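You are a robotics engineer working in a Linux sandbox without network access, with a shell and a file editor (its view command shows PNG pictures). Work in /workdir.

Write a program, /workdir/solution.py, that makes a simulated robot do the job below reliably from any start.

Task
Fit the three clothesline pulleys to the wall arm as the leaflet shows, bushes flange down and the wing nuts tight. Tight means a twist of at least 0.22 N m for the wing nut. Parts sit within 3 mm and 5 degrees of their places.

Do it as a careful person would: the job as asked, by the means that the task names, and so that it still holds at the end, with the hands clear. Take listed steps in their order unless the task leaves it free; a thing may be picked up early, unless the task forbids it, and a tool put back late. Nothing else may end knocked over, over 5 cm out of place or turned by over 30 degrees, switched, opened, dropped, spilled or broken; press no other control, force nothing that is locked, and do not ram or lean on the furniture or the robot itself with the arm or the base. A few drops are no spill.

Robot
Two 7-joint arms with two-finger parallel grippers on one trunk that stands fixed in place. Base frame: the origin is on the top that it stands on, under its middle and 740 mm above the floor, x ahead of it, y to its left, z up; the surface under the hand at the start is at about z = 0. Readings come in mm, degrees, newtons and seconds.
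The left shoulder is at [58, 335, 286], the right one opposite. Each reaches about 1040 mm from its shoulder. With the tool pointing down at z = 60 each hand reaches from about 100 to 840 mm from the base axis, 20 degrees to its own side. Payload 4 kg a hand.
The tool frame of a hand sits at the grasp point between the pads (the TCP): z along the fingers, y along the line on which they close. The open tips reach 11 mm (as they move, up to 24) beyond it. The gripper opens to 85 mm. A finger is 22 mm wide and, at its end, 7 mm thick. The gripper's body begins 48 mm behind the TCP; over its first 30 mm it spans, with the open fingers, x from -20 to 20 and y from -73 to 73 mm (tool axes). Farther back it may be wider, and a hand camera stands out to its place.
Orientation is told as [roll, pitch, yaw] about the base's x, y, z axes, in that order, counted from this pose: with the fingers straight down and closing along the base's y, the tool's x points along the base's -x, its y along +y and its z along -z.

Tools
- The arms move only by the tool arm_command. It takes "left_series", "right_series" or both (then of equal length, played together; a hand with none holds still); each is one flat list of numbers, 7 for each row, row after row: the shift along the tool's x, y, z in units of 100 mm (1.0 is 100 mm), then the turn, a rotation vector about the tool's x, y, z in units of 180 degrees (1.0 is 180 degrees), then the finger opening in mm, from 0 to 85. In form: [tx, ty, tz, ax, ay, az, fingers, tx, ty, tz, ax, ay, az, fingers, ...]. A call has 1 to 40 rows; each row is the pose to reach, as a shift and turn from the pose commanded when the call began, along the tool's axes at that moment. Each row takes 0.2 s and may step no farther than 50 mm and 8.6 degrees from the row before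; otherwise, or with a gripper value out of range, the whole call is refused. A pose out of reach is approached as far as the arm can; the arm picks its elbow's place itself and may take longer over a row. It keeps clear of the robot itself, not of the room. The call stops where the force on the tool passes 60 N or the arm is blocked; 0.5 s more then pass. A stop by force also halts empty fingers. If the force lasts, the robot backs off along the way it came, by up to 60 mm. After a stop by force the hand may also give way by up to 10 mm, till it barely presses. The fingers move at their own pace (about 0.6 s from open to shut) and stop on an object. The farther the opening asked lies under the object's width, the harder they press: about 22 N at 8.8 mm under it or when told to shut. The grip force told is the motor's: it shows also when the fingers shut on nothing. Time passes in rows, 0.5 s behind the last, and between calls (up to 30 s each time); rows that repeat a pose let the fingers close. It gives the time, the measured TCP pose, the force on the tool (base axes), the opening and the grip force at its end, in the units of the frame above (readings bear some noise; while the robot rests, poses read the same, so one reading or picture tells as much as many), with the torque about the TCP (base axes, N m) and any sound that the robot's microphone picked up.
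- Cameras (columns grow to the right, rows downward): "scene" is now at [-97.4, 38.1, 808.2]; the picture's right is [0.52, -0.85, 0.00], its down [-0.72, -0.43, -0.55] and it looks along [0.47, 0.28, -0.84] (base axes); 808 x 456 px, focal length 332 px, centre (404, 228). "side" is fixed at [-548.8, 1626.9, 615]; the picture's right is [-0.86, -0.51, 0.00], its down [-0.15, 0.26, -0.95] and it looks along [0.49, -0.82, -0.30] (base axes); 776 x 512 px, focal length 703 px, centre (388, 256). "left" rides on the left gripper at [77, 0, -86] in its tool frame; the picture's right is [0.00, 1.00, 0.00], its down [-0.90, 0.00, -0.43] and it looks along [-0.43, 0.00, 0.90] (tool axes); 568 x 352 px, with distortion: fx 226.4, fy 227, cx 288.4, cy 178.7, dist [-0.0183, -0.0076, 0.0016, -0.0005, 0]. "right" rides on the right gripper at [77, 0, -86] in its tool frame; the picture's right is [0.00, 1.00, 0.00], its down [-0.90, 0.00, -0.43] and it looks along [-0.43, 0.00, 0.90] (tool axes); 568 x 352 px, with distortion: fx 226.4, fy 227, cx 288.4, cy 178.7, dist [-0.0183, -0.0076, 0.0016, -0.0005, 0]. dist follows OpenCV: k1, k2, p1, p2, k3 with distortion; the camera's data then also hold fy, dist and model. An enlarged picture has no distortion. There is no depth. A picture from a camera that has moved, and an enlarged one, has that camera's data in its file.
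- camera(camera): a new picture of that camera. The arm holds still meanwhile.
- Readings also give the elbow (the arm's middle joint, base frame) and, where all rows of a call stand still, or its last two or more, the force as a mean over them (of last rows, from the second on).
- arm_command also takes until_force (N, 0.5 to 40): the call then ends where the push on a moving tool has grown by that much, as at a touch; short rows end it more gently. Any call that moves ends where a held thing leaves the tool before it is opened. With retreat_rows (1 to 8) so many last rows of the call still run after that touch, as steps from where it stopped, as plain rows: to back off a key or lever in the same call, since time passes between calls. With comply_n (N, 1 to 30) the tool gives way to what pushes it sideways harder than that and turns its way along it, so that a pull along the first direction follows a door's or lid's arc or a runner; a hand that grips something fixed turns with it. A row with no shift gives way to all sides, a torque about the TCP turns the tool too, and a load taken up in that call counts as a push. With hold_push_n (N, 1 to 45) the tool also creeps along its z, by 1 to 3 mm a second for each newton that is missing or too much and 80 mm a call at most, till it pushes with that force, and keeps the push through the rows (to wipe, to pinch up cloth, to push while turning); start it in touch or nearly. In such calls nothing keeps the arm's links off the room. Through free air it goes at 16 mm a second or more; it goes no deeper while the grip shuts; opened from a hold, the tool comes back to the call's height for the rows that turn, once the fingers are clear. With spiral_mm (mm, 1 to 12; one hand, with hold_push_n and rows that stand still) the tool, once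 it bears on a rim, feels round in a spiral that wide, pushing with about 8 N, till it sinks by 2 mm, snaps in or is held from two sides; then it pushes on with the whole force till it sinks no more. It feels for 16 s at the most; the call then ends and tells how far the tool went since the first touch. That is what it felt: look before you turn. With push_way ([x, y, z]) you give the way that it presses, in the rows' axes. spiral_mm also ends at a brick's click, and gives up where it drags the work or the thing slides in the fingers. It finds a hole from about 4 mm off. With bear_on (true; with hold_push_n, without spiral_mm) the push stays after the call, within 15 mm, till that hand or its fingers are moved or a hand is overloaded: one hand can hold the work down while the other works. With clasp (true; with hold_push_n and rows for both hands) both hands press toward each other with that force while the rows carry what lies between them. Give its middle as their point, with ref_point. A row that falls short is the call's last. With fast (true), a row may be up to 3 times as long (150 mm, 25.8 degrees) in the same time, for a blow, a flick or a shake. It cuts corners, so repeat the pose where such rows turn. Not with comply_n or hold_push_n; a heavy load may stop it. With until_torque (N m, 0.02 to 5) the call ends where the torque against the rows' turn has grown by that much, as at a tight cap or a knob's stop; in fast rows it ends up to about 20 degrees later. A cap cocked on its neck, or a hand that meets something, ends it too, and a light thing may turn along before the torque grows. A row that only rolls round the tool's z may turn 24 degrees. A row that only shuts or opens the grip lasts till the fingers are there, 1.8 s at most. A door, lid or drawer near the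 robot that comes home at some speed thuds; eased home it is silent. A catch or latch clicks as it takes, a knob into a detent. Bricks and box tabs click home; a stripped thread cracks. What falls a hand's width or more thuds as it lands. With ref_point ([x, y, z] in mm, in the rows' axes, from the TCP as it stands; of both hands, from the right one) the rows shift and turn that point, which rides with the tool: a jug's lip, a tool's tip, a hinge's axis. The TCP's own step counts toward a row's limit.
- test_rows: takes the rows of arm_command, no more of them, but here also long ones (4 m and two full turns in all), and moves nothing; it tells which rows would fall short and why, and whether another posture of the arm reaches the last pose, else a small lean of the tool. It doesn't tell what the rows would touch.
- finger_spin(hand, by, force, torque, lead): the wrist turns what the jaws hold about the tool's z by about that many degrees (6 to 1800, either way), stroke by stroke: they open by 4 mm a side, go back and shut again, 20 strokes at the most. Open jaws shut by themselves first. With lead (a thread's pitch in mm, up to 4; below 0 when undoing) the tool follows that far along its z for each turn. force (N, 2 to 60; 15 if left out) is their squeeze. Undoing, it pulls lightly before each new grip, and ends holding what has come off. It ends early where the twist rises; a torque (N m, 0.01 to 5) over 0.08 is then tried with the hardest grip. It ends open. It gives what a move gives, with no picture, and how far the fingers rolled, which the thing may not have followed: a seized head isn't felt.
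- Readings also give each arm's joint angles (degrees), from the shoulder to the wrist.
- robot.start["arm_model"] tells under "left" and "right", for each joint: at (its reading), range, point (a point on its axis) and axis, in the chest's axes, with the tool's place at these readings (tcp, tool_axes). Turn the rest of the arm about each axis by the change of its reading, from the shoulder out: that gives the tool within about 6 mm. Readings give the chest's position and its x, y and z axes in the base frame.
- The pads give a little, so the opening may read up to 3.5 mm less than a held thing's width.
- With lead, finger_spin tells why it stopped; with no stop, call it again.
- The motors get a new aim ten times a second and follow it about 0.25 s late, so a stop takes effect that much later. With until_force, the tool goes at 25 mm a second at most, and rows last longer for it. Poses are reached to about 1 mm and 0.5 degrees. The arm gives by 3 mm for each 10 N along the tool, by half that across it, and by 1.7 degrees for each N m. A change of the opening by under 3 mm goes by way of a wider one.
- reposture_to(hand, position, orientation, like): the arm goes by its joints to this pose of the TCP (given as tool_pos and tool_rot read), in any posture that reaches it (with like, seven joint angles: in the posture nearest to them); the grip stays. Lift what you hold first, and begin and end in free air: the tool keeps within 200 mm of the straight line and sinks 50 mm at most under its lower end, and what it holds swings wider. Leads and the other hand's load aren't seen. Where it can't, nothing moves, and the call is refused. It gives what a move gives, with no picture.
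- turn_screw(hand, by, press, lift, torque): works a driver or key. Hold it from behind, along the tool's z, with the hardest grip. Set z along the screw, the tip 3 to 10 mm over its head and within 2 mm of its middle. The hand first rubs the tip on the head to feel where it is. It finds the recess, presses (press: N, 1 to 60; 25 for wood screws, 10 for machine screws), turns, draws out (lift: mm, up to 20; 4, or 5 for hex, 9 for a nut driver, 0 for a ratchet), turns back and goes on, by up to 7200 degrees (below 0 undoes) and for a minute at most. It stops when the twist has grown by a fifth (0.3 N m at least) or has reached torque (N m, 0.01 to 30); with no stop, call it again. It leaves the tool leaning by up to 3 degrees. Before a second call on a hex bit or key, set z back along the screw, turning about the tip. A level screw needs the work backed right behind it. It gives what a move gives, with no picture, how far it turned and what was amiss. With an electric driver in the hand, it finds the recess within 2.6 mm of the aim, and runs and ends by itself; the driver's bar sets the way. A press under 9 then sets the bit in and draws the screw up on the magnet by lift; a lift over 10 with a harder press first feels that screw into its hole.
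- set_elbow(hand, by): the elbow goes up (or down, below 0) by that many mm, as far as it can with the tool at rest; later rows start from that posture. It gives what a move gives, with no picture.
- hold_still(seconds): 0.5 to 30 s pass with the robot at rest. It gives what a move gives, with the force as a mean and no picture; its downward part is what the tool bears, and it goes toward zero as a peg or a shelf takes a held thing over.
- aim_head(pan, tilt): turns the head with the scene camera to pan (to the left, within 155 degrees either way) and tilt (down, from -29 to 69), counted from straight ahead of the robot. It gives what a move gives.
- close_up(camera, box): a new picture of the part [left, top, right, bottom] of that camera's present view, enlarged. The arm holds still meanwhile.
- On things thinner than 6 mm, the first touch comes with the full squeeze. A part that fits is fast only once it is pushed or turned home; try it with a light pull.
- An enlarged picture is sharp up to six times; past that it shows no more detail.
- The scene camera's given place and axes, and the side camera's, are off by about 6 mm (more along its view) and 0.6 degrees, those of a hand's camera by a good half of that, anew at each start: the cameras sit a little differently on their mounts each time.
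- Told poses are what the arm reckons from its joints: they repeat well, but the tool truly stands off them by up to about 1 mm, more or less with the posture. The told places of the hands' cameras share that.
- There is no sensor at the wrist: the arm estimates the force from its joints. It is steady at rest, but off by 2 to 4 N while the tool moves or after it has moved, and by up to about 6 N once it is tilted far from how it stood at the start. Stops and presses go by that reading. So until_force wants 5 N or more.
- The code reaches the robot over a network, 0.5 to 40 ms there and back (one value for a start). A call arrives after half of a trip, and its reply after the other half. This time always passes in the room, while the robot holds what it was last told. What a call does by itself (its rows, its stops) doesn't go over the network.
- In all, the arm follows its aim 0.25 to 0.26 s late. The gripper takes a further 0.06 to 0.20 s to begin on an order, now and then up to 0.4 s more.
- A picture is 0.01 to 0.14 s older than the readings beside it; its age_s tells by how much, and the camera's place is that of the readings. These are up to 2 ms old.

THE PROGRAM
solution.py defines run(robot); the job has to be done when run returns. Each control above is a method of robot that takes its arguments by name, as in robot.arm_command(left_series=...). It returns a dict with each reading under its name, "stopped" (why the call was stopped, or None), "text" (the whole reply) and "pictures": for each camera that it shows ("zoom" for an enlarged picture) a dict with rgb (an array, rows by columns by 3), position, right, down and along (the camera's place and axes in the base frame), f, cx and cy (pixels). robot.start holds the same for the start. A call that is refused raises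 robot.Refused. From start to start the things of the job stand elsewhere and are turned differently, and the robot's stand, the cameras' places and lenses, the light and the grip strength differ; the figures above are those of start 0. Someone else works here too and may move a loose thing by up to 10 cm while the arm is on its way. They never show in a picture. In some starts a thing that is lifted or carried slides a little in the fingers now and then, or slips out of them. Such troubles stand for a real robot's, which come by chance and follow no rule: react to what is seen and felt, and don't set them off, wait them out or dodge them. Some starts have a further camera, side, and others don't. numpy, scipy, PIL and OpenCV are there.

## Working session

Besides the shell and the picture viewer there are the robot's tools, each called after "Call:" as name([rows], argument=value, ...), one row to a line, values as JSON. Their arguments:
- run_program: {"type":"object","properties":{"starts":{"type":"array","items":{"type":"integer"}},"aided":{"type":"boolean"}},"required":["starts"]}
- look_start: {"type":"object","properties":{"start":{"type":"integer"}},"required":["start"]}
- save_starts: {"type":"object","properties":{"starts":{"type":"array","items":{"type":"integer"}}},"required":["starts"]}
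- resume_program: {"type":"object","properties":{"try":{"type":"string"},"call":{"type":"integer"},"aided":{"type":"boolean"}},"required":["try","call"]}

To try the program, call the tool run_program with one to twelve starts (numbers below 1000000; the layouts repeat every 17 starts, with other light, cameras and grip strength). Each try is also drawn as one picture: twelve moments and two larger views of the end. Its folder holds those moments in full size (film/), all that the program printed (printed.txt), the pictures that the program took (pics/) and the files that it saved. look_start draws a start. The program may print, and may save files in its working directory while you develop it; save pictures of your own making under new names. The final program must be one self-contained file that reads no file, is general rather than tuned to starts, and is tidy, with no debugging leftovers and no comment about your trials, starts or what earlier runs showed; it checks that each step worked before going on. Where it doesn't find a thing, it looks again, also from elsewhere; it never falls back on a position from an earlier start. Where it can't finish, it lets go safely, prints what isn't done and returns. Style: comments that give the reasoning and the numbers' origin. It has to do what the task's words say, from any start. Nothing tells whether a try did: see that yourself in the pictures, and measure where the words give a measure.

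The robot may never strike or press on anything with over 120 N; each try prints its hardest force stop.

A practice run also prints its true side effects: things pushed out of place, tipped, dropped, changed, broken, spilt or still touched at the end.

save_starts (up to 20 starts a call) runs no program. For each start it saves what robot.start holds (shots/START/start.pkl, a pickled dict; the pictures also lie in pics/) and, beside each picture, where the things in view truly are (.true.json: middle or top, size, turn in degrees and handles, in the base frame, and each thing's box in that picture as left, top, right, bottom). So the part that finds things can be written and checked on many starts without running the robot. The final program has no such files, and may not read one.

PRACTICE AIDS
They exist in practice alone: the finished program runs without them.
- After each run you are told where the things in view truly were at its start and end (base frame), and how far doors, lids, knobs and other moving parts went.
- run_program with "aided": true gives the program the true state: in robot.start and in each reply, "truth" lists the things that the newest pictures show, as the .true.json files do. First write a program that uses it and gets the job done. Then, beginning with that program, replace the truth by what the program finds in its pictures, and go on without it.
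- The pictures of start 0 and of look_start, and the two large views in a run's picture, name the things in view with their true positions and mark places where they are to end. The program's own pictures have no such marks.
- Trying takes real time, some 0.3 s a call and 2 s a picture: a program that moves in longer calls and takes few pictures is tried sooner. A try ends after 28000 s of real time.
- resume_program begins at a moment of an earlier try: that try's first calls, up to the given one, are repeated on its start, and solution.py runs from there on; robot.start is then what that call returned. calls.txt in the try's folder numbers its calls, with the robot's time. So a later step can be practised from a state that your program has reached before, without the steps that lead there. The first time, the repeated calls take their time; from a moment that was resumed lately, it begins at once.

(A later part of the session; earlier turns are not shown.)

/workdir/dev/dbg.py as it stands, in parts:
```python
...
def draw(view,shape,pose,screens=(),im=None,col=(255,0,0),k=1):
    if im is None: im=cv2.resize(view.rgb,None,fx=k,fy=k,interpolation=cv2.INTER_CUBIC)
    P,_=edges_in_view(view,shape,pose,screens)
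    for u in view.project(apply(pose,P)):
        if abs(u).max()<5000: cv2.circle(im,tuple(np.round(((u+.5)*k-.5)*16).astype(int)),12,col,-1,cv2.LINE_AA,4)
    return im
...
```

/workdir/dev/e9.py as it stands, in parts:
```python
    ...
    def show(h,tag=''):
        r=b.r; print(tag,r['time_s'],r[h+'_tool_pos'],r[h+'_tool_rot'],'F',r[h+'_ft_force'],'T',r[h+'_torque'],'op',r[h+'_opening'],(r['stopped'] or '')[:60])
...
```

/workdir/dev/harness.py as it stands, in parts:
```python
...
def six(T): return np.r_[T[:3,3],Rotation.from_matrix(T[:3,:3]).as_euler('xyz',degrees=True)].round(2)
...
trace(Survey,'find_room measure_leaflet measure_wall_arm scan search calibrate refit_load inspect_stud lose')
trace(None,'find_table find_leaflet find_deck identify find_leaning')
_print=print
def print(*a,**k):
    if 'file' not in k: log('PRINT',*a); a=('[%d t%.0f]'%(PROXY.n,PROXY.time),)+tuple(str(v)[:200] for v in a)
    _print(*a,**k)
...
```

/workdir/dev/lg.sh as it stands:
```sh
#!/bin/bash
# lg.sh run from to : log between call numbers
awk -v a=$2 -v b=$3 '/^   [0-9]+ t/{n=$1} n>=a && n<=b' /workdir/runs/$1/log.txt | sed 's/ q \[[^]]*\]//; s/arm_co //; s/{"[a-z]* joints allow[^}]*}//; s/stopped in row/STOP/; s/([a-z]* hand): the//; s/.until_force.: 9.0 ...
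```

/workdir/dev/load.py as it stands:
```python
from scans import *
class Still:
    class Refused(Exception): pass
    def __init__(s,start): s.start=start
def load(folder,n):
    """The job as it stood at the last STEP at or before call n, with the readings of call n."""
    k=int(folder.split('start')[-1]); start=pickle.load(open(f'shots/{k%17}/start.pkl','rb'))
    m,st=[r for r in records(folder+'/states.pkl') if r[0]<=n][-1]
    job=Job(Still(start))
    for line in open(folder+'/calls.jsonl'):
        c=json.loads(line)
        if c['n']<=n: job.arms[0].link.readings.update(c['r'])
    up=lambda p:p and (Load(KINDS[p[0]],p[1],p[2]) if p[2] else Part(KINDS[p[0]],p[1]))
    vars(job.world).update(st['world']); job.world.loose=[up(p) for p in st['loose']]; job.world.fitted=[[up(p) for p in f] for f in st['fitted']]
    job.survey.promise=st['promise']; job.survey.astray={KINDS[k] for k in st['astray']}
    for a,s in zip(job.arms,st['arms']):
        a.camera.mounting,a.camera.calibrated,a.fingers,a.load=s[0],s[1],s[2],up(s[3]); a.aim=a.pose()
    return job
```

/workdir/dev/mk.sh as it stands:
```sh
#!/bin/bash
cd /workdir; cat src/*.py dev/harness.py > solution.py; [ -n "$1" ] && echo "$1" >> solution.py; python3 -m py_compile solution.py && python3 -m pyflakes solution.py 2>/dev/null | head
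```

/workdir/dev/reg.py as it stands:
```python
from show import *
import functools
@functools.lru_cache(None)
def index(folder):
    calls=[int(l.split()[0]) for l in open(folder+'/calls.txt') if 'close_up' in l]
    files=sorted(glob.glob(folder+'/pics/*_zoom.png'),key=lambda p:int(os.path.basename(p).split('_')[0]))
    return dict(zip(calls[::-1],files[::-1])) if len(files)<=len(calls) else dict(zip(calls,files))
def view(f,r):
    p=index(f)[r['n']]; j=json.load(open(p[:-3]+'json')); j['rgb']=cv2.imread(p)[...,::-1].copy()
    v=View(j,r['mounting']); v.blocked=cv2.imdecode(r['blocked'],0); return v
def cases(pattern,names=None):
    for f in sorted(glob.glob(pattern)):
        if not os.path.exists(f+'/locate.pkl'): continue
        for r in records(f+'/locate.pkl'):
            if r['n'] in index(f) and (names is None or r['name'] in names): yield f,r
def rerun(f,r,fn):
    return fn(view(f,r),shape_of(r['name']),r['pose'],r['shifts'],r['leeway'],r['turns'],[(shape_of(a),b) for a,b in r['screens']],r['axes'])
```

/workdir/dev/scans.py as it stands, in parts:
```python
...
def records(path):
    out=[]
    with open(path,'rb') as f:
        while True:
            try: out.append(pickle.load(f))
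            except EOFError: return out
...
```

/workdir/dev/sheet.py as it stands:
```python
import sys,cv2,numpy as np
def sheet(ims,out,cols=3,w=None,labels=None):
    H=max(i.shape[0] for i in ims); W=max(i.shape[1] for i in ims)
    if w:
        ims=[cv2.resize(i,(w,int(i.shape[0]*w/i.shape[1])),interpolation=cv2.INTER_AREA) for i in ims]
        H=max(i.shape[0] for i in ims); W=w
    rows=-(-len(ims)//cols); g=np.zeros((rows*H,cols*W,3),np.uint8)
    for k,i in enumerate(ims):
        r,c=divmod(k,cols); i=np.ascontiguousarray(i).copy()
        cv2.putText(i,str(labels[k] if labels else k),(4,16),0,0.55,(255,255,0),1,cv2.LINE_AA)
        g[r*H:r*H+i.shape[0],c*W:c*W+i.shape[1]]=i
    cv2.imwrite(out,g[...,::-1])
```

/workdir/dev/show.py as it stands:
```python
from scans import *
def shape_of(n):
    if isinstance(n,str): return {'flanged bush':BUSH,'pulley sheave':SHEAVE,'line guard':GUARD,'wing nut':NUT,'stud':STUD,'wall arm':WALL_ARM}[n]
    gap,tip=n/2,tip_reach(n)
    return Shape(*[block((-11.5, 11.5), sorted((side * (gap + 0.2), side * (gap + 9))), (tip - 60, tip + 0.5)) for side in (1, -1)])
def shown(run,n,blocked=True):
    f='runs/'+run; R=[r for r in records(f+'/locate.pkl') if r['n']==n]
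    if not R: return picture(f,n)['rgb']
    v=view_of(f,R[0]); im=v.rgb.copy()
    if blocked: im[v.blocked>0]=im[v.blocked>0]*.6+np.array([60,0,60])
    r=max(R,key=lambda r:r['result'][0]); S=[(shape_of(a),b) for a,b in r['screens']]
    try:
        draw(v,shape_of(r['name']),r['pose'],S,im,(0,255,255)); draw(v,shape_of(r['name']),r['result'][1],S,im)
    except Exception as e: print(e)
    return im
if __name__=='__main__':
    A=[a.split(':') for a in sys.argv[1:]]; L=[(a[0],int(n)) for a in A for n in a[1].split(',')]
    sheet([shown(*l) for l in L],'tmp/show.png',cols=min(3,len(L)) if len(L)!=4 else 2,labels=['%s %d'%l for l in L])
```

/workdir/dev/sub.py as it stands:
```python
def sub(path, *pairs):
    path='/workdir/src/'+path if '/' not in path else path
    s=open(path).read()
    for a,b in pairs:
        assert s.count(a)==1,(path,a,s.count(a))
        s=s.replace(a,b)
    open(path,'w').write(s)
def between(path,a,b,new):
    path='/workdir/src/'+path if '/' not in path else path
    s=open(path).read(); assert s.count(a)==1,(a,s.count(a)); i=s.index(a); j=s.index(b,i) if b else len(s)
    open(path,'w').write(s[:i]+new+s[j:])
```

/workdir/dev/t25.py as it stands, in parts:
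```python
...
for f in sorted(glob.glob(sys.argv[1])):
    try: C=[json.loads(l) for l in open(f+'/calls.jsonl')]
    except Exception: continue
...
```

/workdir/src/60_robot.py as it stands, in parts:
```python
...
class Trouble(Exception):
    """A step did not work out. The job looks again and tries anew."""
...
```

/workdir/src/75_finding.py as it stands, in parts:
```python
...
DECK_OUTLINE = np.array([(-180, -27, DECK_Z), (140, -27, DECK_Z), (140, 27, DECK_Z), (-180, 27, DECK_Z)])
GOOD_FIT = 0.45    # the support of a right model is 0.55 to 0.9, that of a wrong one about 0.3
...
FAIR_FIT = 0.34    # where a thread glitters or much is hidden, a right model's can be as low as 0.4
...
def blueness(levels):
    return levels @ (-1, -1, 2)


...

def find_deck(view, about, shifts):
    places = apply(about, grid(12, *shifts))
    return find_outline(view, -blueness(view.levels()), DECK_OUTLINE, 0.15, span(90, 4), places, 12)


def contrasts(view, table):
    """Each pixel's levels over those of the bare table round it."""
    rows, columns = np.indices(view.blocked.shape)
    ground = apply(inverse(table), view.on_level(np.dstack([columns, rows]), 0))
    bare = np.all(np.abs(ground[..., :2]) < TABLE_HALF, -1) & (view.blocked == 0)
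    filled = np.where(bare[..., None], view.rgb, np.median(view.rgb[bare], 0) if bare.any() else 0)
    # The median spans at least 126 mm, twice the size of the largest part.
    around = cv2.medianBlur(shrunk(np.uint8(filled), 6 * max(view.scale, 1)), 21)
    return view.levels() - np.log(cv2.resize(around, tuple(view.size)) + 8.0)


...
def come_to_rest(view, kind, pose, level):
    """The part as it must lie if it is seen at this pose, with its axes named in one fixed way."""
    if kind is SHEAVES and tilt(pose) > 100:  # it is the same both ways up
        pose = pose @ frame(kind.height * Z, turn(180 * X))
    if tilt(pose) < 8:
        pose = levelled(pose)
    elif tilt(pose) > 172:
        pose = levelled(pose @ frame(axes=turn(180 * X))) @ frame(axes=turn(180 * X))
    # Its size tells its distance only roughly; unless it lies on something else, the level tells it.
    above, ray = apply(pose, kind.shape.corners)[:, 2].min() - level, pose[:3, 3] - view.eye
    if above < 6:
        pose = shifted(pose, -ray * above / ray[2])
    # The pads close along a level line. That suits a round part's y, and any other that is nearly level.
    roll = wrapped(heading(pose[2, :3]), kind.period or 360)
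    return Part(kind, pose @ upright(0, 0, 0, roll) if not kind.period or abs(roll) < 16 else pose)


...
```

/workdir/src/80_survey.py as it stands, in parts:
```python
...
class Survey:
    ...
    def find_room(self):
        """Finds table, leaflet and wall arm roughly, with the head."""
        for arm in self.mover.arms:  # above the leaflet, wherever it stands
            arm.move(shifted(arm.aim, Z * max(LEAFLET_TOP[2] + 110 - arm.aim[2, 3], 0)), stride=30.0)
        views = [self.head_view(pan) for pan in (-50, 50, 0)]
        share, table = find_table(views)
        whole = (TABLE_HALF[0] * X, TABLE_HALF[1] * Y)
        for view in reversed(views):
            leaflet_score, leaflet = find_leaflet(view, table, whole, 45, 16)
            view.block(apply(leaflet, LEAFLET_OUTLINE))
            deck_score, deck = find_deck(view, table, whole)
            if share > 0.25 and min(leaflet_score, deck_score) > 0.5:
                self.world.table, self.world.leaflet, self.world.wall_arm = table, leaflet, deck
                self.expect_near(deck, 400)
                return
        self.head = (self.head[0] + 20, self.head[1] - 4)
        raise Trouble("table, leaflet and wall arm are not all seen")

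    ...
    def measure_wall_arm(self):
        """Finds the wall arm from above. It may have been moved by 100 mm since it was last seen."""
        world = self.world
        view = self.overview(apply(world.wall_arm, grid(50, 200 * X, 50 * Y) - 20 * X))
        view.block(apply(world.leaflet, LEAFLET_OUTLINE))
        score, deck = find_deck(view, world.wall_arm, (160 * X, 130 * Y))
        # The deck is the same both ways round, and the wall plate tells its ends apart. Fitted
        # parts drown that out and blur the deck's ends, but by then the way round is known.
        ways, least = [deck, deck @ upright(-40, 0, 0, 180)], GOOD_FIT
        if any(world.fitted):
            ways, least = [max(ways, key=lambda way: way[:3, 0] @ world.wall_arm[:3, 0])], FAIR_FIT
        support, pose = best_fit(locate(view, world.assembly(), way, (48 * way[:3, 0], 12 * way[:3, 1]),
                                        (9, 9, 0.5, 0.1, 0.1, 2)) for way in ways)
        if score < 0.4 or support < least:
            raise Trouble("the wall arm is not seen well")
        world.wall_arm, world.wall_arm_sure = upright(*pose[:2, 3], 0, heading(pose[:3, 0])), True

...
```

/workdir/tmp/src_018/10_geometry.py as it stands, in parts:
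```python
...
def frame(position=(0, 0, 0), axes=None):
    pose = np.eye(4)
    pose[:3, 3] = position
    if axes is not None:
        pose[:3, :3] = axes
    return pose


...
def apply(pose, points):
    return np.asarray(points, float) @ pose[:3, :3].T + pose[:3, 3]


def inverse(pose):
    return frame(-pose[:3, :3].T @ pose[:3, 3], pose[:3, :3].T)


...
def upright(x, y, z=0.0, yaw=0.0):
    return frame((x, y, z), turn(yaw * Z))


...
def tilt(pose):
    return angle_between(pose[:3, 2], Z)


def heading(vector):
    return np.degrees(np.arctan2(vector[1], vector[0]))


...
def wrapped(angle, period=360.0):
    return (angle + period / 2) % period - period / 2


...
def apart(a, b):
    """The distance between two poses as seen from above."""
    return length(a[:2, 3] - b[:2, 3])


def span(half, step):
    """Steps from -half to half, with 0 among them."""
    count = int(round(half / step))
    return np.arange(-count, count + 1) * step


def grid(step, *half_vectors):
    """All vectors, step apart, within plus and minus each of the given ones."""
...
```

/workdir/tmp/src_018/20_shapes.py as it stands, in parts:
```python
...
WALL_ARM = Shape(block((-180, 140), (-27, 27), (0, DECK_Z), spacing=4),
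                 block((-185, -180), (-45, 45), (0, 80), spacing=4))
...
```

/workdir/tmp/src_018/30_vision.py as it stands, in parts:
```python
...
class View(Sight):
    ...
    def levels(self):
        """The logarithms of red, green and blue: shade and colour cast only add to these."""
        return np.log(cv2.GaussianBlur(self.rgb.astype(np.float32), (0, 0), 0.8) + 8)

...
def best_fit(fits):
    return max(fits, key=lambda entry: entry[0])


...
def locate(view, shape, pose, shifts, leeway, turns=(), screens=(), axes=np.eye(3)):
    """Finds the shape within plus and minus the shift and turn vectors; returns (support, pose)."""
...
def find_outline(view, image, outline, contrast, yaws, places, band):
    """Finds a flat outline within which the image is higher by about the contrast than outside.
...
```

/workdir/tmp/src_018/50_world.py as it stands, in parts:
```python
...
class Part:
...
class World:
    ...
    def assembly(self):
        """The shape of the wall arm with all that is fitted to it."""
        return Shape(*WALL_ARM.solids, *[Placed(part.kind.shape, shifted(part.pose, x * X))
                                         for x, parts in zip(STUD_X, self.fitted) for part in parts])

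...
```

```bash
cd /workdir; python3 dev/show.py 019_start22:14,17,26,41 019_start20:14,17; dev/lg.sh 019_start22 38 44 200 | grep "find_deck\|locate" | head -4;  dev/lg.sh 019_start20 8 18 200 | grep "find_deck\|locate"
```

```text
 find_deck -> (0.3164777,[346.74 128.21 0. 0. 0. -22. ]) 0.2s
 locate wall arm 0.14 [308.4 137.3 -0. -0. -0. -22. ] moved [-17.4 0.7 -0. ] true [186.0,176.0] z0.0 yaw 172.0 tilt 0 0.1s
 locate wall arm 0.05 [309.5 126.1 -0. -0. 0. 158.3] moved [-21.1 -8.8 -0. ] true [186.0,176.0] z0.0 yaw 172.0 tilt 0 0.1s
 find_deck -> (0.48532265,[248.94 162.99 0. 0. 0. -9.5 ]) 0.3s
 find_deck -> (0.97973174,[268. 128.5 0. 0. 0. -4.5]) 2.5s
 find_deck -> (0.44540715,[253.98 141.4 0. 0. 0. -11. ]) 0.3s
 locate wall arm 0.36 [224.8 139.7 -0.2 -0. -0. -9.2] moved [-6.9 -5.3 -0.2] true [228.0,127.0] z0.0 yaw -5.0 tilt 0 0.1s
 locate wall arm 0.29 [232.5 127.1 -0.1 -0. -0. 167.8] moved [ -4.2 -17.2 -0.1] true [228.0,127.0] z0.0 yaw -5.0 tilt 0 0.1s
 find_deck -> (0.7168961,[248.57 133.38 0. 0. 0. -4.5 ]) 0.2s
 locate wall arm 0.73 [231.2 134.7 -0.7 0. -0. -4.7] moved [ 5. -0.6 -0.7] true [228.0,127.0] z0.0 yaw -5.0 tilt 0 0.1s
 locate wall arm 0.43 [225.9 135.1 -0.2 -0. 0. 175.3] moved [-5.2 0.4 -0.2] true [228.0,127.0] z0.0 yaw -5.0 tilt 0 0.1s
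```

View /workdir/tmp/show.png

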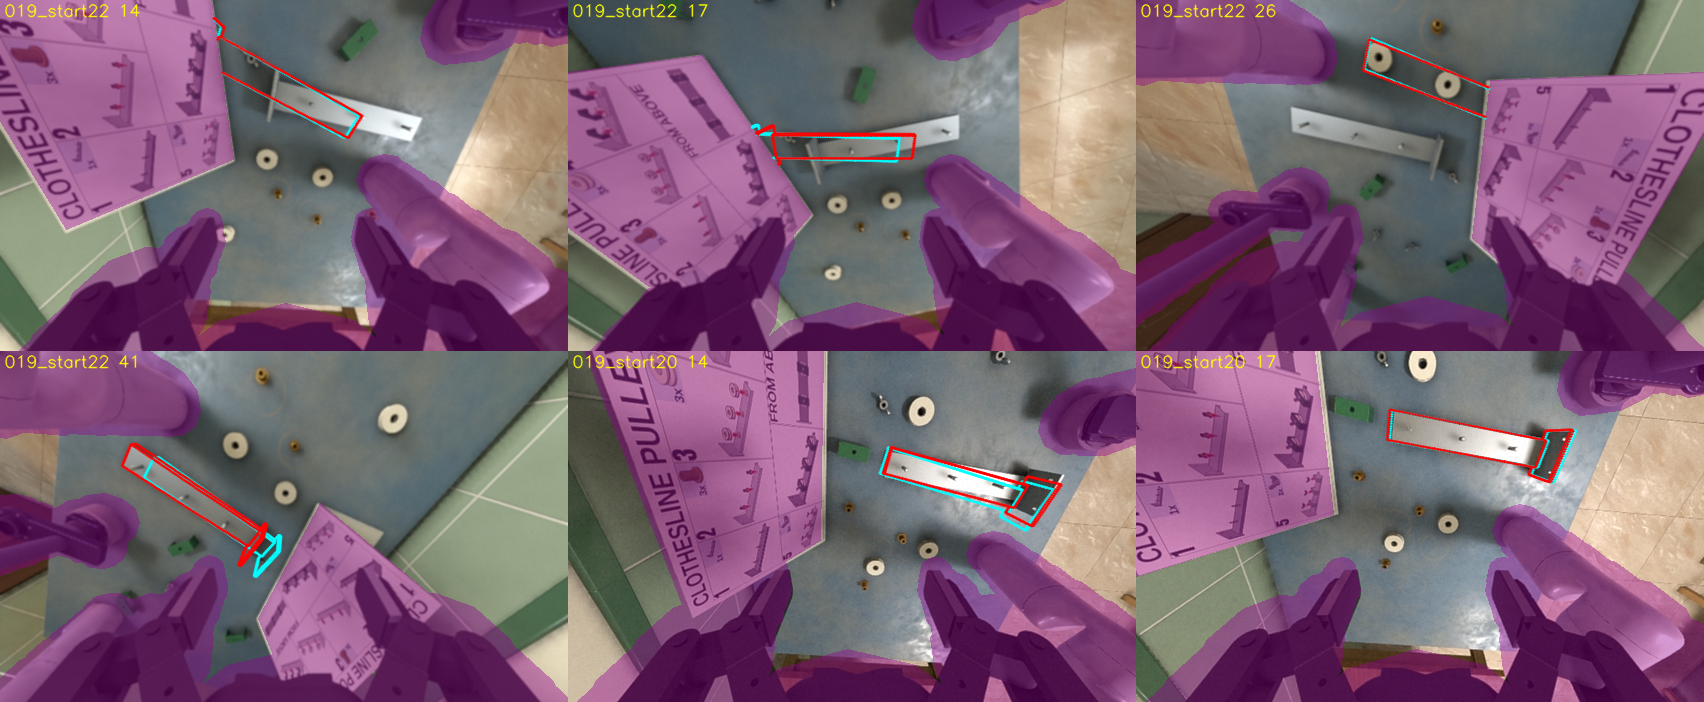

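```bash
cd /workdir; cat dev/dbg.py | head -40; cat > dev/t31.py <<'E'
from reg import *
import re
def truth_at(f):
    T={}; last=None
    for l in open(f+'/calls.jsonl'):
        c=json.loads(l)
        for t in c['r'].get('truth') or []:
            if t['name']=='wall arm': last=t
        T[c['n']]=last
    return T
feats={'-blue':(lambda L:-blueness(L),.15),'red':(lambda L:L[...,0],.3),'mean':(lambda L:L.mean(2),.3),'r-b':(lambda L:L[...,0]-L[...,2],.1),'2r-b':(lambda L:2*L[...,0]-L[...,2],.35),'3r-2b':(lambda L:3*L[...,0]-2*L[...,2],.4)}
rows=[]
for f in sorted(glob.glob('runs/01[5679]_*')):
    R=[r for r in records(f+'/locate.pkl') if r['name']=='wall arm' and len(r['shifts'])==2 and r['n'] in index(f)]
    T=truth_at(f); seen=set()
    for r in R:
        if r['n'] in seen or not T[r['n']]: continue
        seen.add(r['n']); v=view(f,r); t=T[r['n']]; true=upright(*t['centre'][:2],0,t['yaw'])@frame((22.5,0,0)); L=v.levels(); out=[]
        places=apply(true@upright(5,5),grid(12,160*X,130*Y))
        for k,(fn,c) in feats.items():
            s,p=find_outline(v,fn(L),DECK_OUTLINE,c,span(90,4),places,12)
            d=inverse(true)@p@frame((-20,0,0)); ok=abs(d[0,3]+20)<45 and abs(d[1,3])<14 and abs(wrapped(heading(d[:3,0]),180))<2.5
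            out.append(s if ok else -abs(s))
        rows.append(out); 
        if min(out)<.55: print(f[5:],r['n'],np.round(out,2),flush=True)
rows=np.array(rows); print(list(feats),len(rows)); print('wrong',(rows<0).sum(0),'<.4',(rows<.4).sum(0),'median',np.median(rows,0))
E
cd /workdir && PYTHONPATH=dev timeout 570 python3 dev/t31.py
```

```text
import sys,pickle,glob,os,json,time
sys.path.insert(0,'/workdir/dev')
from sheet import sheet
for f in sorted(glob.glob('/workdir/src/*.py')): exec(compile(open(f).read(),f,'exec'))
np.set_printoptions(suppress=True,precision=3,linewidth=170)
def draw(view,shape,pose,screens=(),im=None,col=(255,0,0),k=1):
    if im is None: im=cv2.resize(view.rgb,None,fx=k,fy=k,interpolation=cv2.INTER_CUBIC)
    P,_=edges_in_view(view,shape,pose,screens)
    for u in view.project(apply(pose,P)):
        if abs(u).max()<5000: cv2.circle(im,tuple(np.round(((u+.5)*k-.5)*16).astype(int)),12,col,-1,cv2.LINE_AA,4)
    return im
def six(T): return np.r_[T[:3,3],Rotation.from_matrix(T[:3,:3]).as_euler('xyz',degrees=True)]Traceback (most recent call last):
  File "/workdir/dev/t31.py", line 1, in <module>
    from reg import *
  File "/workdir/dev/reg.py", line 1, in <module>
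    from show import *
  File "/workdir/dev/show.py", line 1, in <module>
    from scans import *
  File "/workdir/dev/scans.py", line 1, in <module>
    from dbg import *
  File "/workdir/dev/dbg.py", line 3, in <module>
    from sheet import sheet
  File "/workdir/dev/sheet.py", line 1, in <module>
    import sys,cv2,numpy as np
ModuleNotFoundError: No module named 'cv2'
```

```bash
cd /workdir && timeout 570 python3 dev/t31.py
```

```text
015_start0 107 [-0.37  0.65  0.64  0.55  0.65 -0.61]
015_start0 129 [-0.25  0.54  0.53  0.5   0.54  0.55]
015_start0 150 [-0.42 -0.43 -0.43 -0.42 -0.43 -0.43]
015_start0 170 [-0.17 -0.23 -0.24 -0.42  0.42  0.42]
015_start0 190 [-0.17 -0.23 -0.22 -0.17 -0.2  -0.18]
015_start0 210 [ 0.33 -0.3  -0.29  0.29 -0.3  -0.3 ]
015_start0 236 [-0.28 -0.14 -0.14 -0.24 -0.14 -0.14]
015_start0 256 [-0.35  0.41  0.41 -0.35 -0.37 -0.38]
015_start0 403 [-0.18 -0.25 -0.16 -0.17 -0.25 -0.16]
015_start0 445 [0.59 0.68 0.67 0.53 0.72 0.73]
015_start0 514 [0.52 0.71 0.69 0.5  0.72 0.72]
015_start0 558 [-0.18 -0.24 -0.25 -0.17  0.35 -0.15]
015_start0 672 [0.47 0.74 0.72 0.45 0.76 0.78]
015_start10 14 [ 0.97  0.66 -0.42  0.97  0.87  0.96]
015_start10 52 [-0.63 -0.66 -0.33  0.72  0.73  0.73]
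015_start10 85 [ 0.63 -0.24 -0.24  0.63  0.63  0.65]
015_start10 107 [-0.17 -0.13 -0.14 -0.18 -0.2  -0.21]
015_start10 128 [ 0.53 -0.21 -0.23  0.52  0.43  0.5 ]
015_start10 148 [-0.44 -0.16 -0.16 -0.44  0.45  0.45]
015_start10 170 [-0.4  -0.16 -0.16 -0.34 -0.14  0.45]
015_start10 193 [-0.22 -0.16 -0.18  0.35 -0.15  0.33]
015_start10 213 [-0.34 -0.13 -0.14 -0.33 -0.32 -0.32]
015_start10 222 [-0.25 -0.12 -0.13 -0.34 -0.32 -0.33]
015_start10 231 [ 0.34 -0.12 -0.13 -0.33 -0.32 -0.32]
015_start10 254 [-0.2  -0.2  -0.2  -0.29 -0.11 -0.14]
015_start10 279 [ 0.42 -0.21 -0.22  0.42 -0.17  0.43]
015_start10 345 [0.77 0.64 0.51 0.77 0.8  0.86]
015_start10 349 [0.85 0.59 0.46 0.81 0.73 0.86]
015_start10 356 [ 0.86  0.53 -0.33  0.74  0.66  0.69]
015_start10 359 [ 0.92  0.46 -0.2   0.85  0.61  0.67]
015_start10 362 [ 0.9  -0.24 -0.21  0.83  0.59  0.67]
015_start10 417 [ 0.86 -0.54 -0.25  0.71  0.67  0.71]
015_start10 459 [ 0.24 -0.18 -0.18  0.33 -0.13  0.35]
015_start10 501 [ 0.86 -0.52 -0.27  0.69  0.65  0.7 ]
015_start10 524 [ 0.87  0.53 -0.26  0.7   0.67  0.71]
015_start10 563 [ 0.85  0.49 -0.23  0.68  0.64  0.69]
015_start13 97 [-0.84  0.87  0.85 -0.84  0.84  0.84]
015_start13 120 [-0.48 -0.48 -0.43 -0.49 -0.5  -0.5 ]
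015_start4 55 [-0.47  0.49  0.49 -0.47 -0.46 -0.46]
015_start4 109 [ 0.86  0.83 -0.27  0.85  0.85  0.88]
015_start4 129 [0.49 0.44 0.46 0.48 0.55 0.55]
015_start4 149 [ 0.39 -0.45 -0.45  0.39  0.45  0.45]
015_start4 171 [-0.2  -0.14 -0.14 -0.2   0.48  0.48]
015_start4 194 [-0.2  -0.31 -0.31 -0.21 -0.31 -0.31]
015_start4 216 [-0.2  -0.22 -0.22 -0.23 -0.18  0.35]
015_start4 225 [-0.18  0.3   0.3  -0.22  0.34  0.33]
015_start4 234 [-0.19  0.29  0.29 -0.22  0.34  0.34]
015_start4 256 [-0.16 -0.22 -0.22 -0.15 -0.22 -0.13]
015_start4 287 [-0.19 -0.32 -0.32 -0.18  0.37  0.37]
015_start4 322 [ 0.66 -0.39 -0.4   0.67  0.68  0.75]
015_start4 325 [ 0.85  0.73 -0.36  0.76  0.79  0.83]
015_start5 57 [-0.83  0.84  0.83 -0.83  0.83  0.84]
015_start5 77 [-0.54 -0.51 -0.42 -0.54 -0.53 -0.54]
015_start5 145 [ 0.48 -0.4  -0.41  0.48  0.48  0.48]
015_start5 167 [ 0.5  -0.5  -0.18  0.5  -0.5   0.5 ]
015_start5 189 [-0.28 -0.23 -0.22 -0.21  0.57  0.58]
015_start5 214 [ 0.39 -0.17 -0.17  0.39 -0.15  0.39]
015_start5 235 [-0.14 -0.18 -0.18 -0.15 -0.17 -0.31]
015_start5 256 [-0.14 -0.16 -0.16 -0.13 -0.13 -0.14]
015_start5 280 [-0.16 -0.15 -0.11 -0.16 -0.16 -0.16]
015_start5 289 [-0.15 -0.16 -0.16 -0.16 -0.16 -0.15]
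015_start5 310 [ 0.3  -0.2  -0.22  0.3  -0.38 -0.37]
015_start5 394 [ 0.86 -0.37 -0.36  0.76  0.77  0.77]
015_start5 497 [-0.43 -0.22 -0.2  -0.43 -0.43 -0.44]
015_start5 555 [ 0.75 -0.51 -0.49  0.75 -0.48 -0.45]
015_start5 558 [0.87 0.58 0.54 0.77 0.68 0.73]
015_start5 667 [-0.17 -0.15 -0.22 -0.17 -0.23 -0.23]
015_start9 86 [0.54 0.67 0.67 0.59 0.67 0.67]
015_start9 119 [-0.61 -0.55 -0.53 -0.61 -0.57 -0.56]
015_start9 166 [ 0.51  0.53 -0.19  0.52  0.55  0.55]
015_start9 188 [-0.26 -0.22 -0.22  0.39 -0.24 -0.23]
015_start9 229 [-0.38 -0.23 -0.22 -0.39 -0.43 -0.43]
015_start9 249 [ 0.29 -0.2  -0.21 -0.29 -0.31 -0.31]
015_start9 284 [-0.17 -0.18 -0.19 -0.17 -0.21 -0.22]
016_start10 14 [ 0.97  0.66 -0.42  0.97  0.87  0.96]
016_start10 89 [ 0.95  0.67 -0.39  0.95  0.89  0.96]
016_start10 298 [ 0.79 -0.62 -0.43  0.69  0.81  0.83]
016_start10 442 [ 0.9  -0.34 -0.31  0.83  0.62  0.74]
016_start10 596 [ 0.88 -0.35 -0.32  0.85  0.69  0.74]
016_start13 684 [ 0.69 -0.6  -0.34  0.75  0.76 -0.68]
016_start13 729 [ 0.84 -0.37 -0.28  0.71 -0.42  0.58]
016_start13 799 [ 0.88 -0.68 -0.68  0.79  0.73  0.77]
016_start15 740 [ 0.53 -0.31 -0.42  0.53 -0.37  0.66]
016_start15 763 [ 0.76  0.53 -0.38  0.75  0.65  0.73]
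016_start15 778 [ 0.79 -0.37 -0.37  0.76  0.65  0.72]
016_start15 816 [-0.69  0.75  0.72  0.67  0.79  0.81]
016_start15 836 [0.45 0.63 0.59 0.47 0.7  0.75]
016_start15 870 [ 0.66 -0.57 -0.56  0.59 -0.61  0.67]
016_start15 878 [ 0.65 -0.57 -0.26  0.58 -0.6  -0.62]
016_start4 369 [ 0.71  0.63 -0.32  0.7   0.71  0.75]
016_start4 379 [ 0.67 -0.24 -0.24  0.64  0.52  0.63]
016_start4 382 [0.9  0.57 0.53 0.82 0.68 0.75]
016_start4 942 [0.88 0.6  0.55 0.83 0.68 0.74]
016_start9 411 [ 0.81 -0.39 -0.39  0.68  0.73  0.74]
017_start11 660 [ 0.74 -0.46 -0.46  0.61  0.67  0.7 ]
017_start11 698 [-0.72 -0.28 -0.28  0.7  -0.26  0.52]
017_start12 14 [0.55 0.97 0.96 0.53 0.98 0.99]
017_start13 455 [ 0.86  0.72 -0.66  0.8   0.77  0.8 ]
017_start13 482 [ 0.86  0.72 -0.66  0.8   0.77  0.8 ]
017_start13 533 [ 0.87  0.72 -0.66  0.82  0.77  0.81]
017_start13 577 [ 0.89  0.81  0.78  0.83  0.84 -0.73]
017_start14 197 [0.49 0.95 0.94 0.48 0.97 0.98]
017_start3 14 [0.43 0.98 0.97 0.45 0.98 0.98]
019_start20 14 [-0.44  0.95  0.93 -0.44  0.95  0.94]
019_start20 532 [ 0.54 -0.27 -0.29  0.48 -0.26 -0.24]
019_start21 272 [ 0.77  0.61 -0.53  0.73  0.69  0.73]
019_start22 14 [-0.3   0.96  0.96 -0.3   0.96  0.95]
019_start22 17 [-0.36  0.95  0.94 -0.36  0.96  0.96]
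019_start22 20 [-0.19  0.95  0.95 -0.26  0.96  0.96]
019_start22 23 [-0.32  0.96  0.95 -0.32  0.97  0.97]
019_start22 26 [-0.32  0.95  0.94 -0.34  0.95  0.94]
019_start22 29 [-0.25  0.98  0.98 -0.28  0.98  0.98]
019_start22 32 [-0.25  0.92  0.9   0.52  0.91  0.89]
019_start22 35 [-0.26  0.95  0.95 -0.25  0.96  0.96]
019_start22 38 [-0.32  0.96  0.96 -0.31  0.97  0.97]
019_start22 41 [-0.48  0.86  0.82  0.6   0.85  0.84]
019_start22 316 [0.62 0.6  0.59 0.55 0.59 0.63]
019_start22 512 [ 0.59 -0.58 -0.23 -0.4  -0.63 -0.63]
019_start22 669 [ 0.58  0.57 -0.24  0.51 -0.61 -0.63]
019_start24 383 [ 0.83  0.61 -0.25  0.8   0.66  0.69]
019_start27 283 [ 0.76  0.68  0.68  0.7  -0.6   0.73]
019_start27 416 [ 0.94  0.63 -0.61  0.83  0.67  0.78]
019_start27 565 [ 0.9   0.71 -0.62  0.83  0.76  0.79]
019_start28 424 [ 0.81  0.82  0.81  0.69 -0.65 -0.65]
019_start28 566 [ 0.74 -0.57 -0.45  0.64  0.71  0.74]
019_start31 405 [ 0.67 -0.71  0.75 -0.54 -0.7  -0.71]
019_start31 549 [0.48 0.74 0.73 0.5  0.74 0.69]
019_start33 443 [ 0.89 -0.6  -0.57  0.85  0.72  0.77]
019_start33 579 [ 0.89 -0.59 -0.55  0.85 -0.63  0.75]
['-blue', 'red', 'mean', 'r-b', '2r-b', '3r-2b'] 244
wrong [53 70 89 48 48 39] <.4 [60 72 91 55 52 46] median [0.778 0.712 0.669 0.715 0.768 0.793]
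```

```bash
cd /workdir && python3 - <<'E'
import sys; sys.path.insert(0,'dev')
from sub import *
between('75_finding.py','def find_deck(view','def contrasts','''def find_decks(view, about, shifts):
    """The bare metal may mirror the room's light, bluish but bright, or be dull and grey: a fit for each."""
    places, levels = apply(about, grid(12, *shifts)), view.levels()
    return [find_outline(view, image, DECK_OUTLINE, contrast, span(90, 4), places, 12)
            for image, contrast in ((levels @ (2, 0, -1), 0.35), (-blueness(levels), 0.15))]


''')
sub('75_finding.py',('''    return Part(kind, pose @ upright(0, 0, 0, roll) if not kind.period or abs(roll) < 16 else pose)''',
'''    if 1 < tilt(pose) < 179 and (not kind.period or abs(roll) < 16):
        pose = pose @ upright(0, 0, 0, roll)
    return Part(kind, pose)'''))
sub('80_survey.py',('deck_score, deck = find_deck(view, table, whole)','deck_score, deck = best_fit(find_decks(view, table, whole))'))
between('80_survey.py','        score, deck = find_deck(view, world.wall_arm','        world.wall_arm, world.wall_arm_sure = upright','''        reach = 150 if any(world.fitted) else 300  # the head may have taken something else for it
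        decks = [deck for score, deck in find_decks(view, world.wall_arm, (reach * X, reach * Y)) if score > 0.4]
        # The deck is the same both ways round, and the wall plate tells its ends apart. Fitted
        # parts drown that out and blur the deck's ends, but by then the way round is known.
        ways, least = decks + [deck @ upright(-40, 0, 0, 180) for deck in decks], GOOD_FIT
        if any(world.fitted):
            ways, least = [way for way in ways if way[:3, 0] @ world.wall_arm[:3, 0] > 0], FAIR_FIT
        support, pose = best_fit(locate(view, world.assembly(), way, (48 * way[:3, 0], 12 * way[:3, 1]),
                                        (9, 9, 0.5, 0.1, 0.1, 2), [3 * Z]) for way in ways)
        if support < least:
            raise Trouble("the wall arm is not seen well")
''')
sub('30_vision.py',('return max(fits, key=lambda entry: entry[0])','return max(fits, key=lambda entry: entry[0], default=(0.0, None))'))
s=open('dev/harness.py').read().replace('find_leaflet find_deck identify','find_leaflet find_decks identify'); open('dev/harness.py','w').write(s)
E
cat > dev/t32.py <<'E'
from reg import *
from load import load
from t31h import truth_at
import types
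for f in sorted(glob.glob(sys.argv[1])):
    R=[r for r in records(f+'/locate.pkl') if r['name']=='wall arm' and len(r['shifts'])==2 and r['n'] in index(f)]
    T=truth_at(f); seen=set(); out=[]
    for r in R:
        if r['n'] in seen or not T[r['n']]: continue
        seen.add(r['n']); v=view(f,r); t=T[r['n']]; true=upright(*t['centre'][:2],0,t['yaw'])@frame((22.5,0,0))
        job=load(f,r['n']-1); job.survey.overview=lambda p:v; t0=time.time()
        try:
            job.survey.measure_wall_arm(); d=inverse(true)@job.world.wall_arm; out.append('%d:%.0f,%.0f,%.1f'%(r['n'],*d[:2,3],heading(d[:3,0])))
        except Trouble: out.append('%d:FAIL'%r['n'])
    print(f[5:],' '.join(out),'%.1fs'%(time.time()-t0),flush=True)
E
sed -n '1,10p' dev/t31.py | grep -v "^from reg\|^import re" > dev/t31h.py; sed -i '1i import json' dev/t31h.py; cat dev/t31h.py; (timeout 570 python3 dev/t32.py 'runs/019_*' > tmp/a.txt 2>&1 &  timeout 570 python3 dev/t32.py 'runs/01[67]_*' > tmp/b.txt 2>&1; wait); cat tmp/a.txt tmp/b.txt
```

```text
import json
def truth_at(f):
    T={}; last=None
    for l in open(f+'/calls.jsonl'):
        c=json.loads(l)
        for t in c['r'].get('truth') or []:
            if t['name']=='wall arm': last=t
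        T[c['n']]=last
    return T
019_start19 15:1,-1,0.3 412:0,2,0.1 561:-2,1,0.6 8.6s
019_start20 14:-4,8,0.3 17:-3,8,0.3 399:-1,1,-0.3 532:-4,1,0.3 4.8s
019_start21 16:-4,0,0.1 272:-1,-2,-0.1 415:-2,-1,0.1 549:-2,-0,0.4 8.9s
019_start22 14:-3,-1,-0.0 17:-3,1,-0.1 20:3,4,-0.0 23:3,3,-0.0 26:2,5,-0.0 29:2,5,-0.1 32:1,4,-0.0 35:3,4,-0.0 38:3,3,-0.0 41:-0,4,-0.1 316:0,2,0.0 512:-0,1,-0.3 669:0,1,-0.6 8.1s
019_start24 15:-1,-3,0.4 383:-1,-0,-0.0 536:-0,-0,-0.0 8.4s
019_start25 14:1,-1,-0.7 410:0,-1,-0.1 545:1,-2,-0.2 8.8s
019_start27 14:3,2,0.5 283:0,0,0.0 416:1,-1,-0.3 565:1,-0,0.4 8.7s
019_start28 14:2,-2,-0.8 113:0,-1,-0.8 424:1,-0,0.1 566:1,-1,-0.5 8.7s
019_start30 14:-1,-5,-0.1 422:-1,-2,-0.3 560:-0,-2,-0.4 8.4s
019_start31 16:-2,-0,-0.4 405:-0,2,-0.6 549:1,-0,-0.4 8.6s
019_start32 14:-3,2,-0.5 491:3,0,0.3 654:3,0,-0.0 8.3s
019_start33 16:-0,2,-0.4 443:0,2,0.0 579:0,2,0.0 8.7s
016_start10 14:-1,1,0.4 89:-1,2,0.7 298:0,-2,0.2 442:-1,-2,-0.2 596:-1,-2,0.3 9.0s
016_start13 14:-1,-0,-0.1 137:1,2,-0.0 452:1,1,-0.3 619:1,0,0.1 622:1,1,0.1 629:1,1,0.1 638:1,2,0.0 645:1,3,0.1 653:1,3,0.2 662:1,4,0.1 669:1,4,-0.0 684:-2,2,0.2 691:-1,1,0.0 698:-1,2,-0.0 729:-3,-2,0.1 743:2,1,0.7 751:3,-1,0.6 759:2,-1,0.3 799:-2,-1,0.7 8.1s
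016_start15 30:-8,-0,-0.9 449:-1,-0,0.8 740:1,2,-0.1 744:-1,-0,-0.1 749:-0,2,-0.0 763:-0,-3,-1.1 778:-0,-3,-1.2 816:-1,-2,-1.0 833:1,-1,0.8 836:1,-0,0.8 870:-1,-2,-0.2 878:-1,-2,-0.1 8.7s
016_start4 16:4,3,-0.3 91:-1,2,0.2 271:-2,3,0.2 315:2,1,0.2 369:0,3,0.8 379:0,4,0.7 382:-0,3,0.8 577:4,1,0.8 942:-0,2,0.0 8.6s
016_start5 14:-8,0,-0.1 133:-1,2,-0.0 257:-3,1,179.9 307:-4,-0,-0.2 334:-3,-0,-0.2 362:-4,-0,-0.2 401:-3,-0,-0.2 436:-3,1,0.0 473:-3,1,0.0 501:-4,-0,-0.2 526:-3,1,0.0 551:-3,1,0.0 577:-2,1,0.0 602:-3,1,0.0 629:-3,-0,-0.2 663:-4,-0,-0.2 696:-3,1,0.0 2.1s
016_start9 14:1,-1,0.4 411:1,1,-0.4 551:-1,-0,-0.3 8.7s
017_start0 16:-1,-3,0.1 1.6s
017_start1 14:0,-7,-0.1 1.8s
017_start11 14:4,2,-0.6 660:0,-2,-0.7 668:1,1,-0.7 675:1,1,-0.6 682:1,1,-0.5 698:-0,-1,-0.5 716:-1,-1,-0.5 9.0s
017_start12 14:0,-2,0.3 1.7s
017_start13 14:-1,1,-0.1 455:2,2,0.0 468:1,2,-0.2 482:2,2,0.0 502:1,-1,-0.1 513:0,2,-0.2 533:2,2,0.0 550:-2,0,-0.1 577:-2,1,-0.1 597:-2,1,-0.1 625:3,-2,0.4 642:3,-2,0.4 5.4s
017_start14 15:4,-2,-0.6 165:0,-1,-0.5 197:0,-1,-0.6 0.9s
017_start16 14:-29,-3,-0.5 1.7s
017_start3 14:2,-3,0.3 17:3,-3,0.3 717:-0,-1,0.2 726:-0,-1,0.2 9.2s
017_start5 14:-8,0,-0.2 1.8s
017_start6 16:-3,1,-0.1 2.2s
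017_start7 15:-2,-1,-0.0 2.0s
017_start8 15:1,5,-0.6 1.9s
```

```bash
cd /workdir && dev/lg.sh 017_start16 12 15 200 | grep "find_deck\|locate"; cat > tmp/x.py <<'E'
import sys; sys.path.insert(0,'/workdir/dev')
from reg import *
from load import load
f='runs/017_start16'; r=[r for r in records(f+'/locate.pkl') if r['n']==14][0]; v=view(f,r); job=load(f,13); w=job.world
D=find_decks(v,w.wall_arm,(300*X,300*Y)); ims=[]
for s,d in D:
    for way in (d,d@upright(-40,0,0,180)):
        for turns in ([],[3*Z]):
            s2,p=locate(v,WALL_ARM,way,(48*way[:3,0],12*way[:3,1]),(9,9,.5,.1,.1,2),turns); print('%.2f'%s,six(way).round(1),'%.2f'%s2,apply(p,[-22.5,0,0]).round(1),six(p)[5].round(1))
            if turns and s2>.3: ims.append(draw(v,WALL_ARM,p,k=2))
sheet(ims[:2],'tmp/show.png',cols=2)
E
python3 tmp/x.py
```

```text
 find_deck -> (0.9612964,[350.5 264.81 0. 0. 0. 1.5 ]) 0.2s
 locate wall arm 0.38 [331.6 265.6 -0.1 -0. 0. 1.5] moved [ 3.6 1.4 -0.1] true [337.0,263.0] z0.0 yaw -178.0 tilt 0 0.1s
 locate wall arm 0.64 [ 334.8 265.7 -0.2 0. 0. -178.4] moved [ 1.8 1.3 -0.3] true [337.0,263.0] z0.0 yaw -178.0 tilt 0 0.1s
0.93 [350.5 267.8   0.    0.    0.    2. ] 0.38 [331.7 265.7  -0.1] 1.5
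0.93 [350.5 267.8   0.    0.    0.    2. ] 0.35 [370.3 266.7  -0.1] 1.6
0.93 [ 310.5  266.4    0.     0.     0.  -178. ] 0.64 [334.8 265.7  -0.2] -178.4
0.93 [ 310.5  266.4    0.     0.     0.  -178. ] 0.57 [365.7 266.6  -0.1] -178.5
0.96 [350.5 264.8   0.    0.    0.    1.5] 0.38 [331.6 265.6  -0.1] 1.5
0.96 [350.5 264.8   0.    0.    0.    1.5] 0.37 [341.5 265.9  -0.1] 1.6
0.96 [ 310.5  263.8    0.     0.     0.  -178.5] 0.64 [334.8 265.7  -0.2] -178.4
0.96 [ 310.5  263.8    0.     0.     0.  -178.5] 0.57 [365.6 266.5  -0.1] -178.5
```

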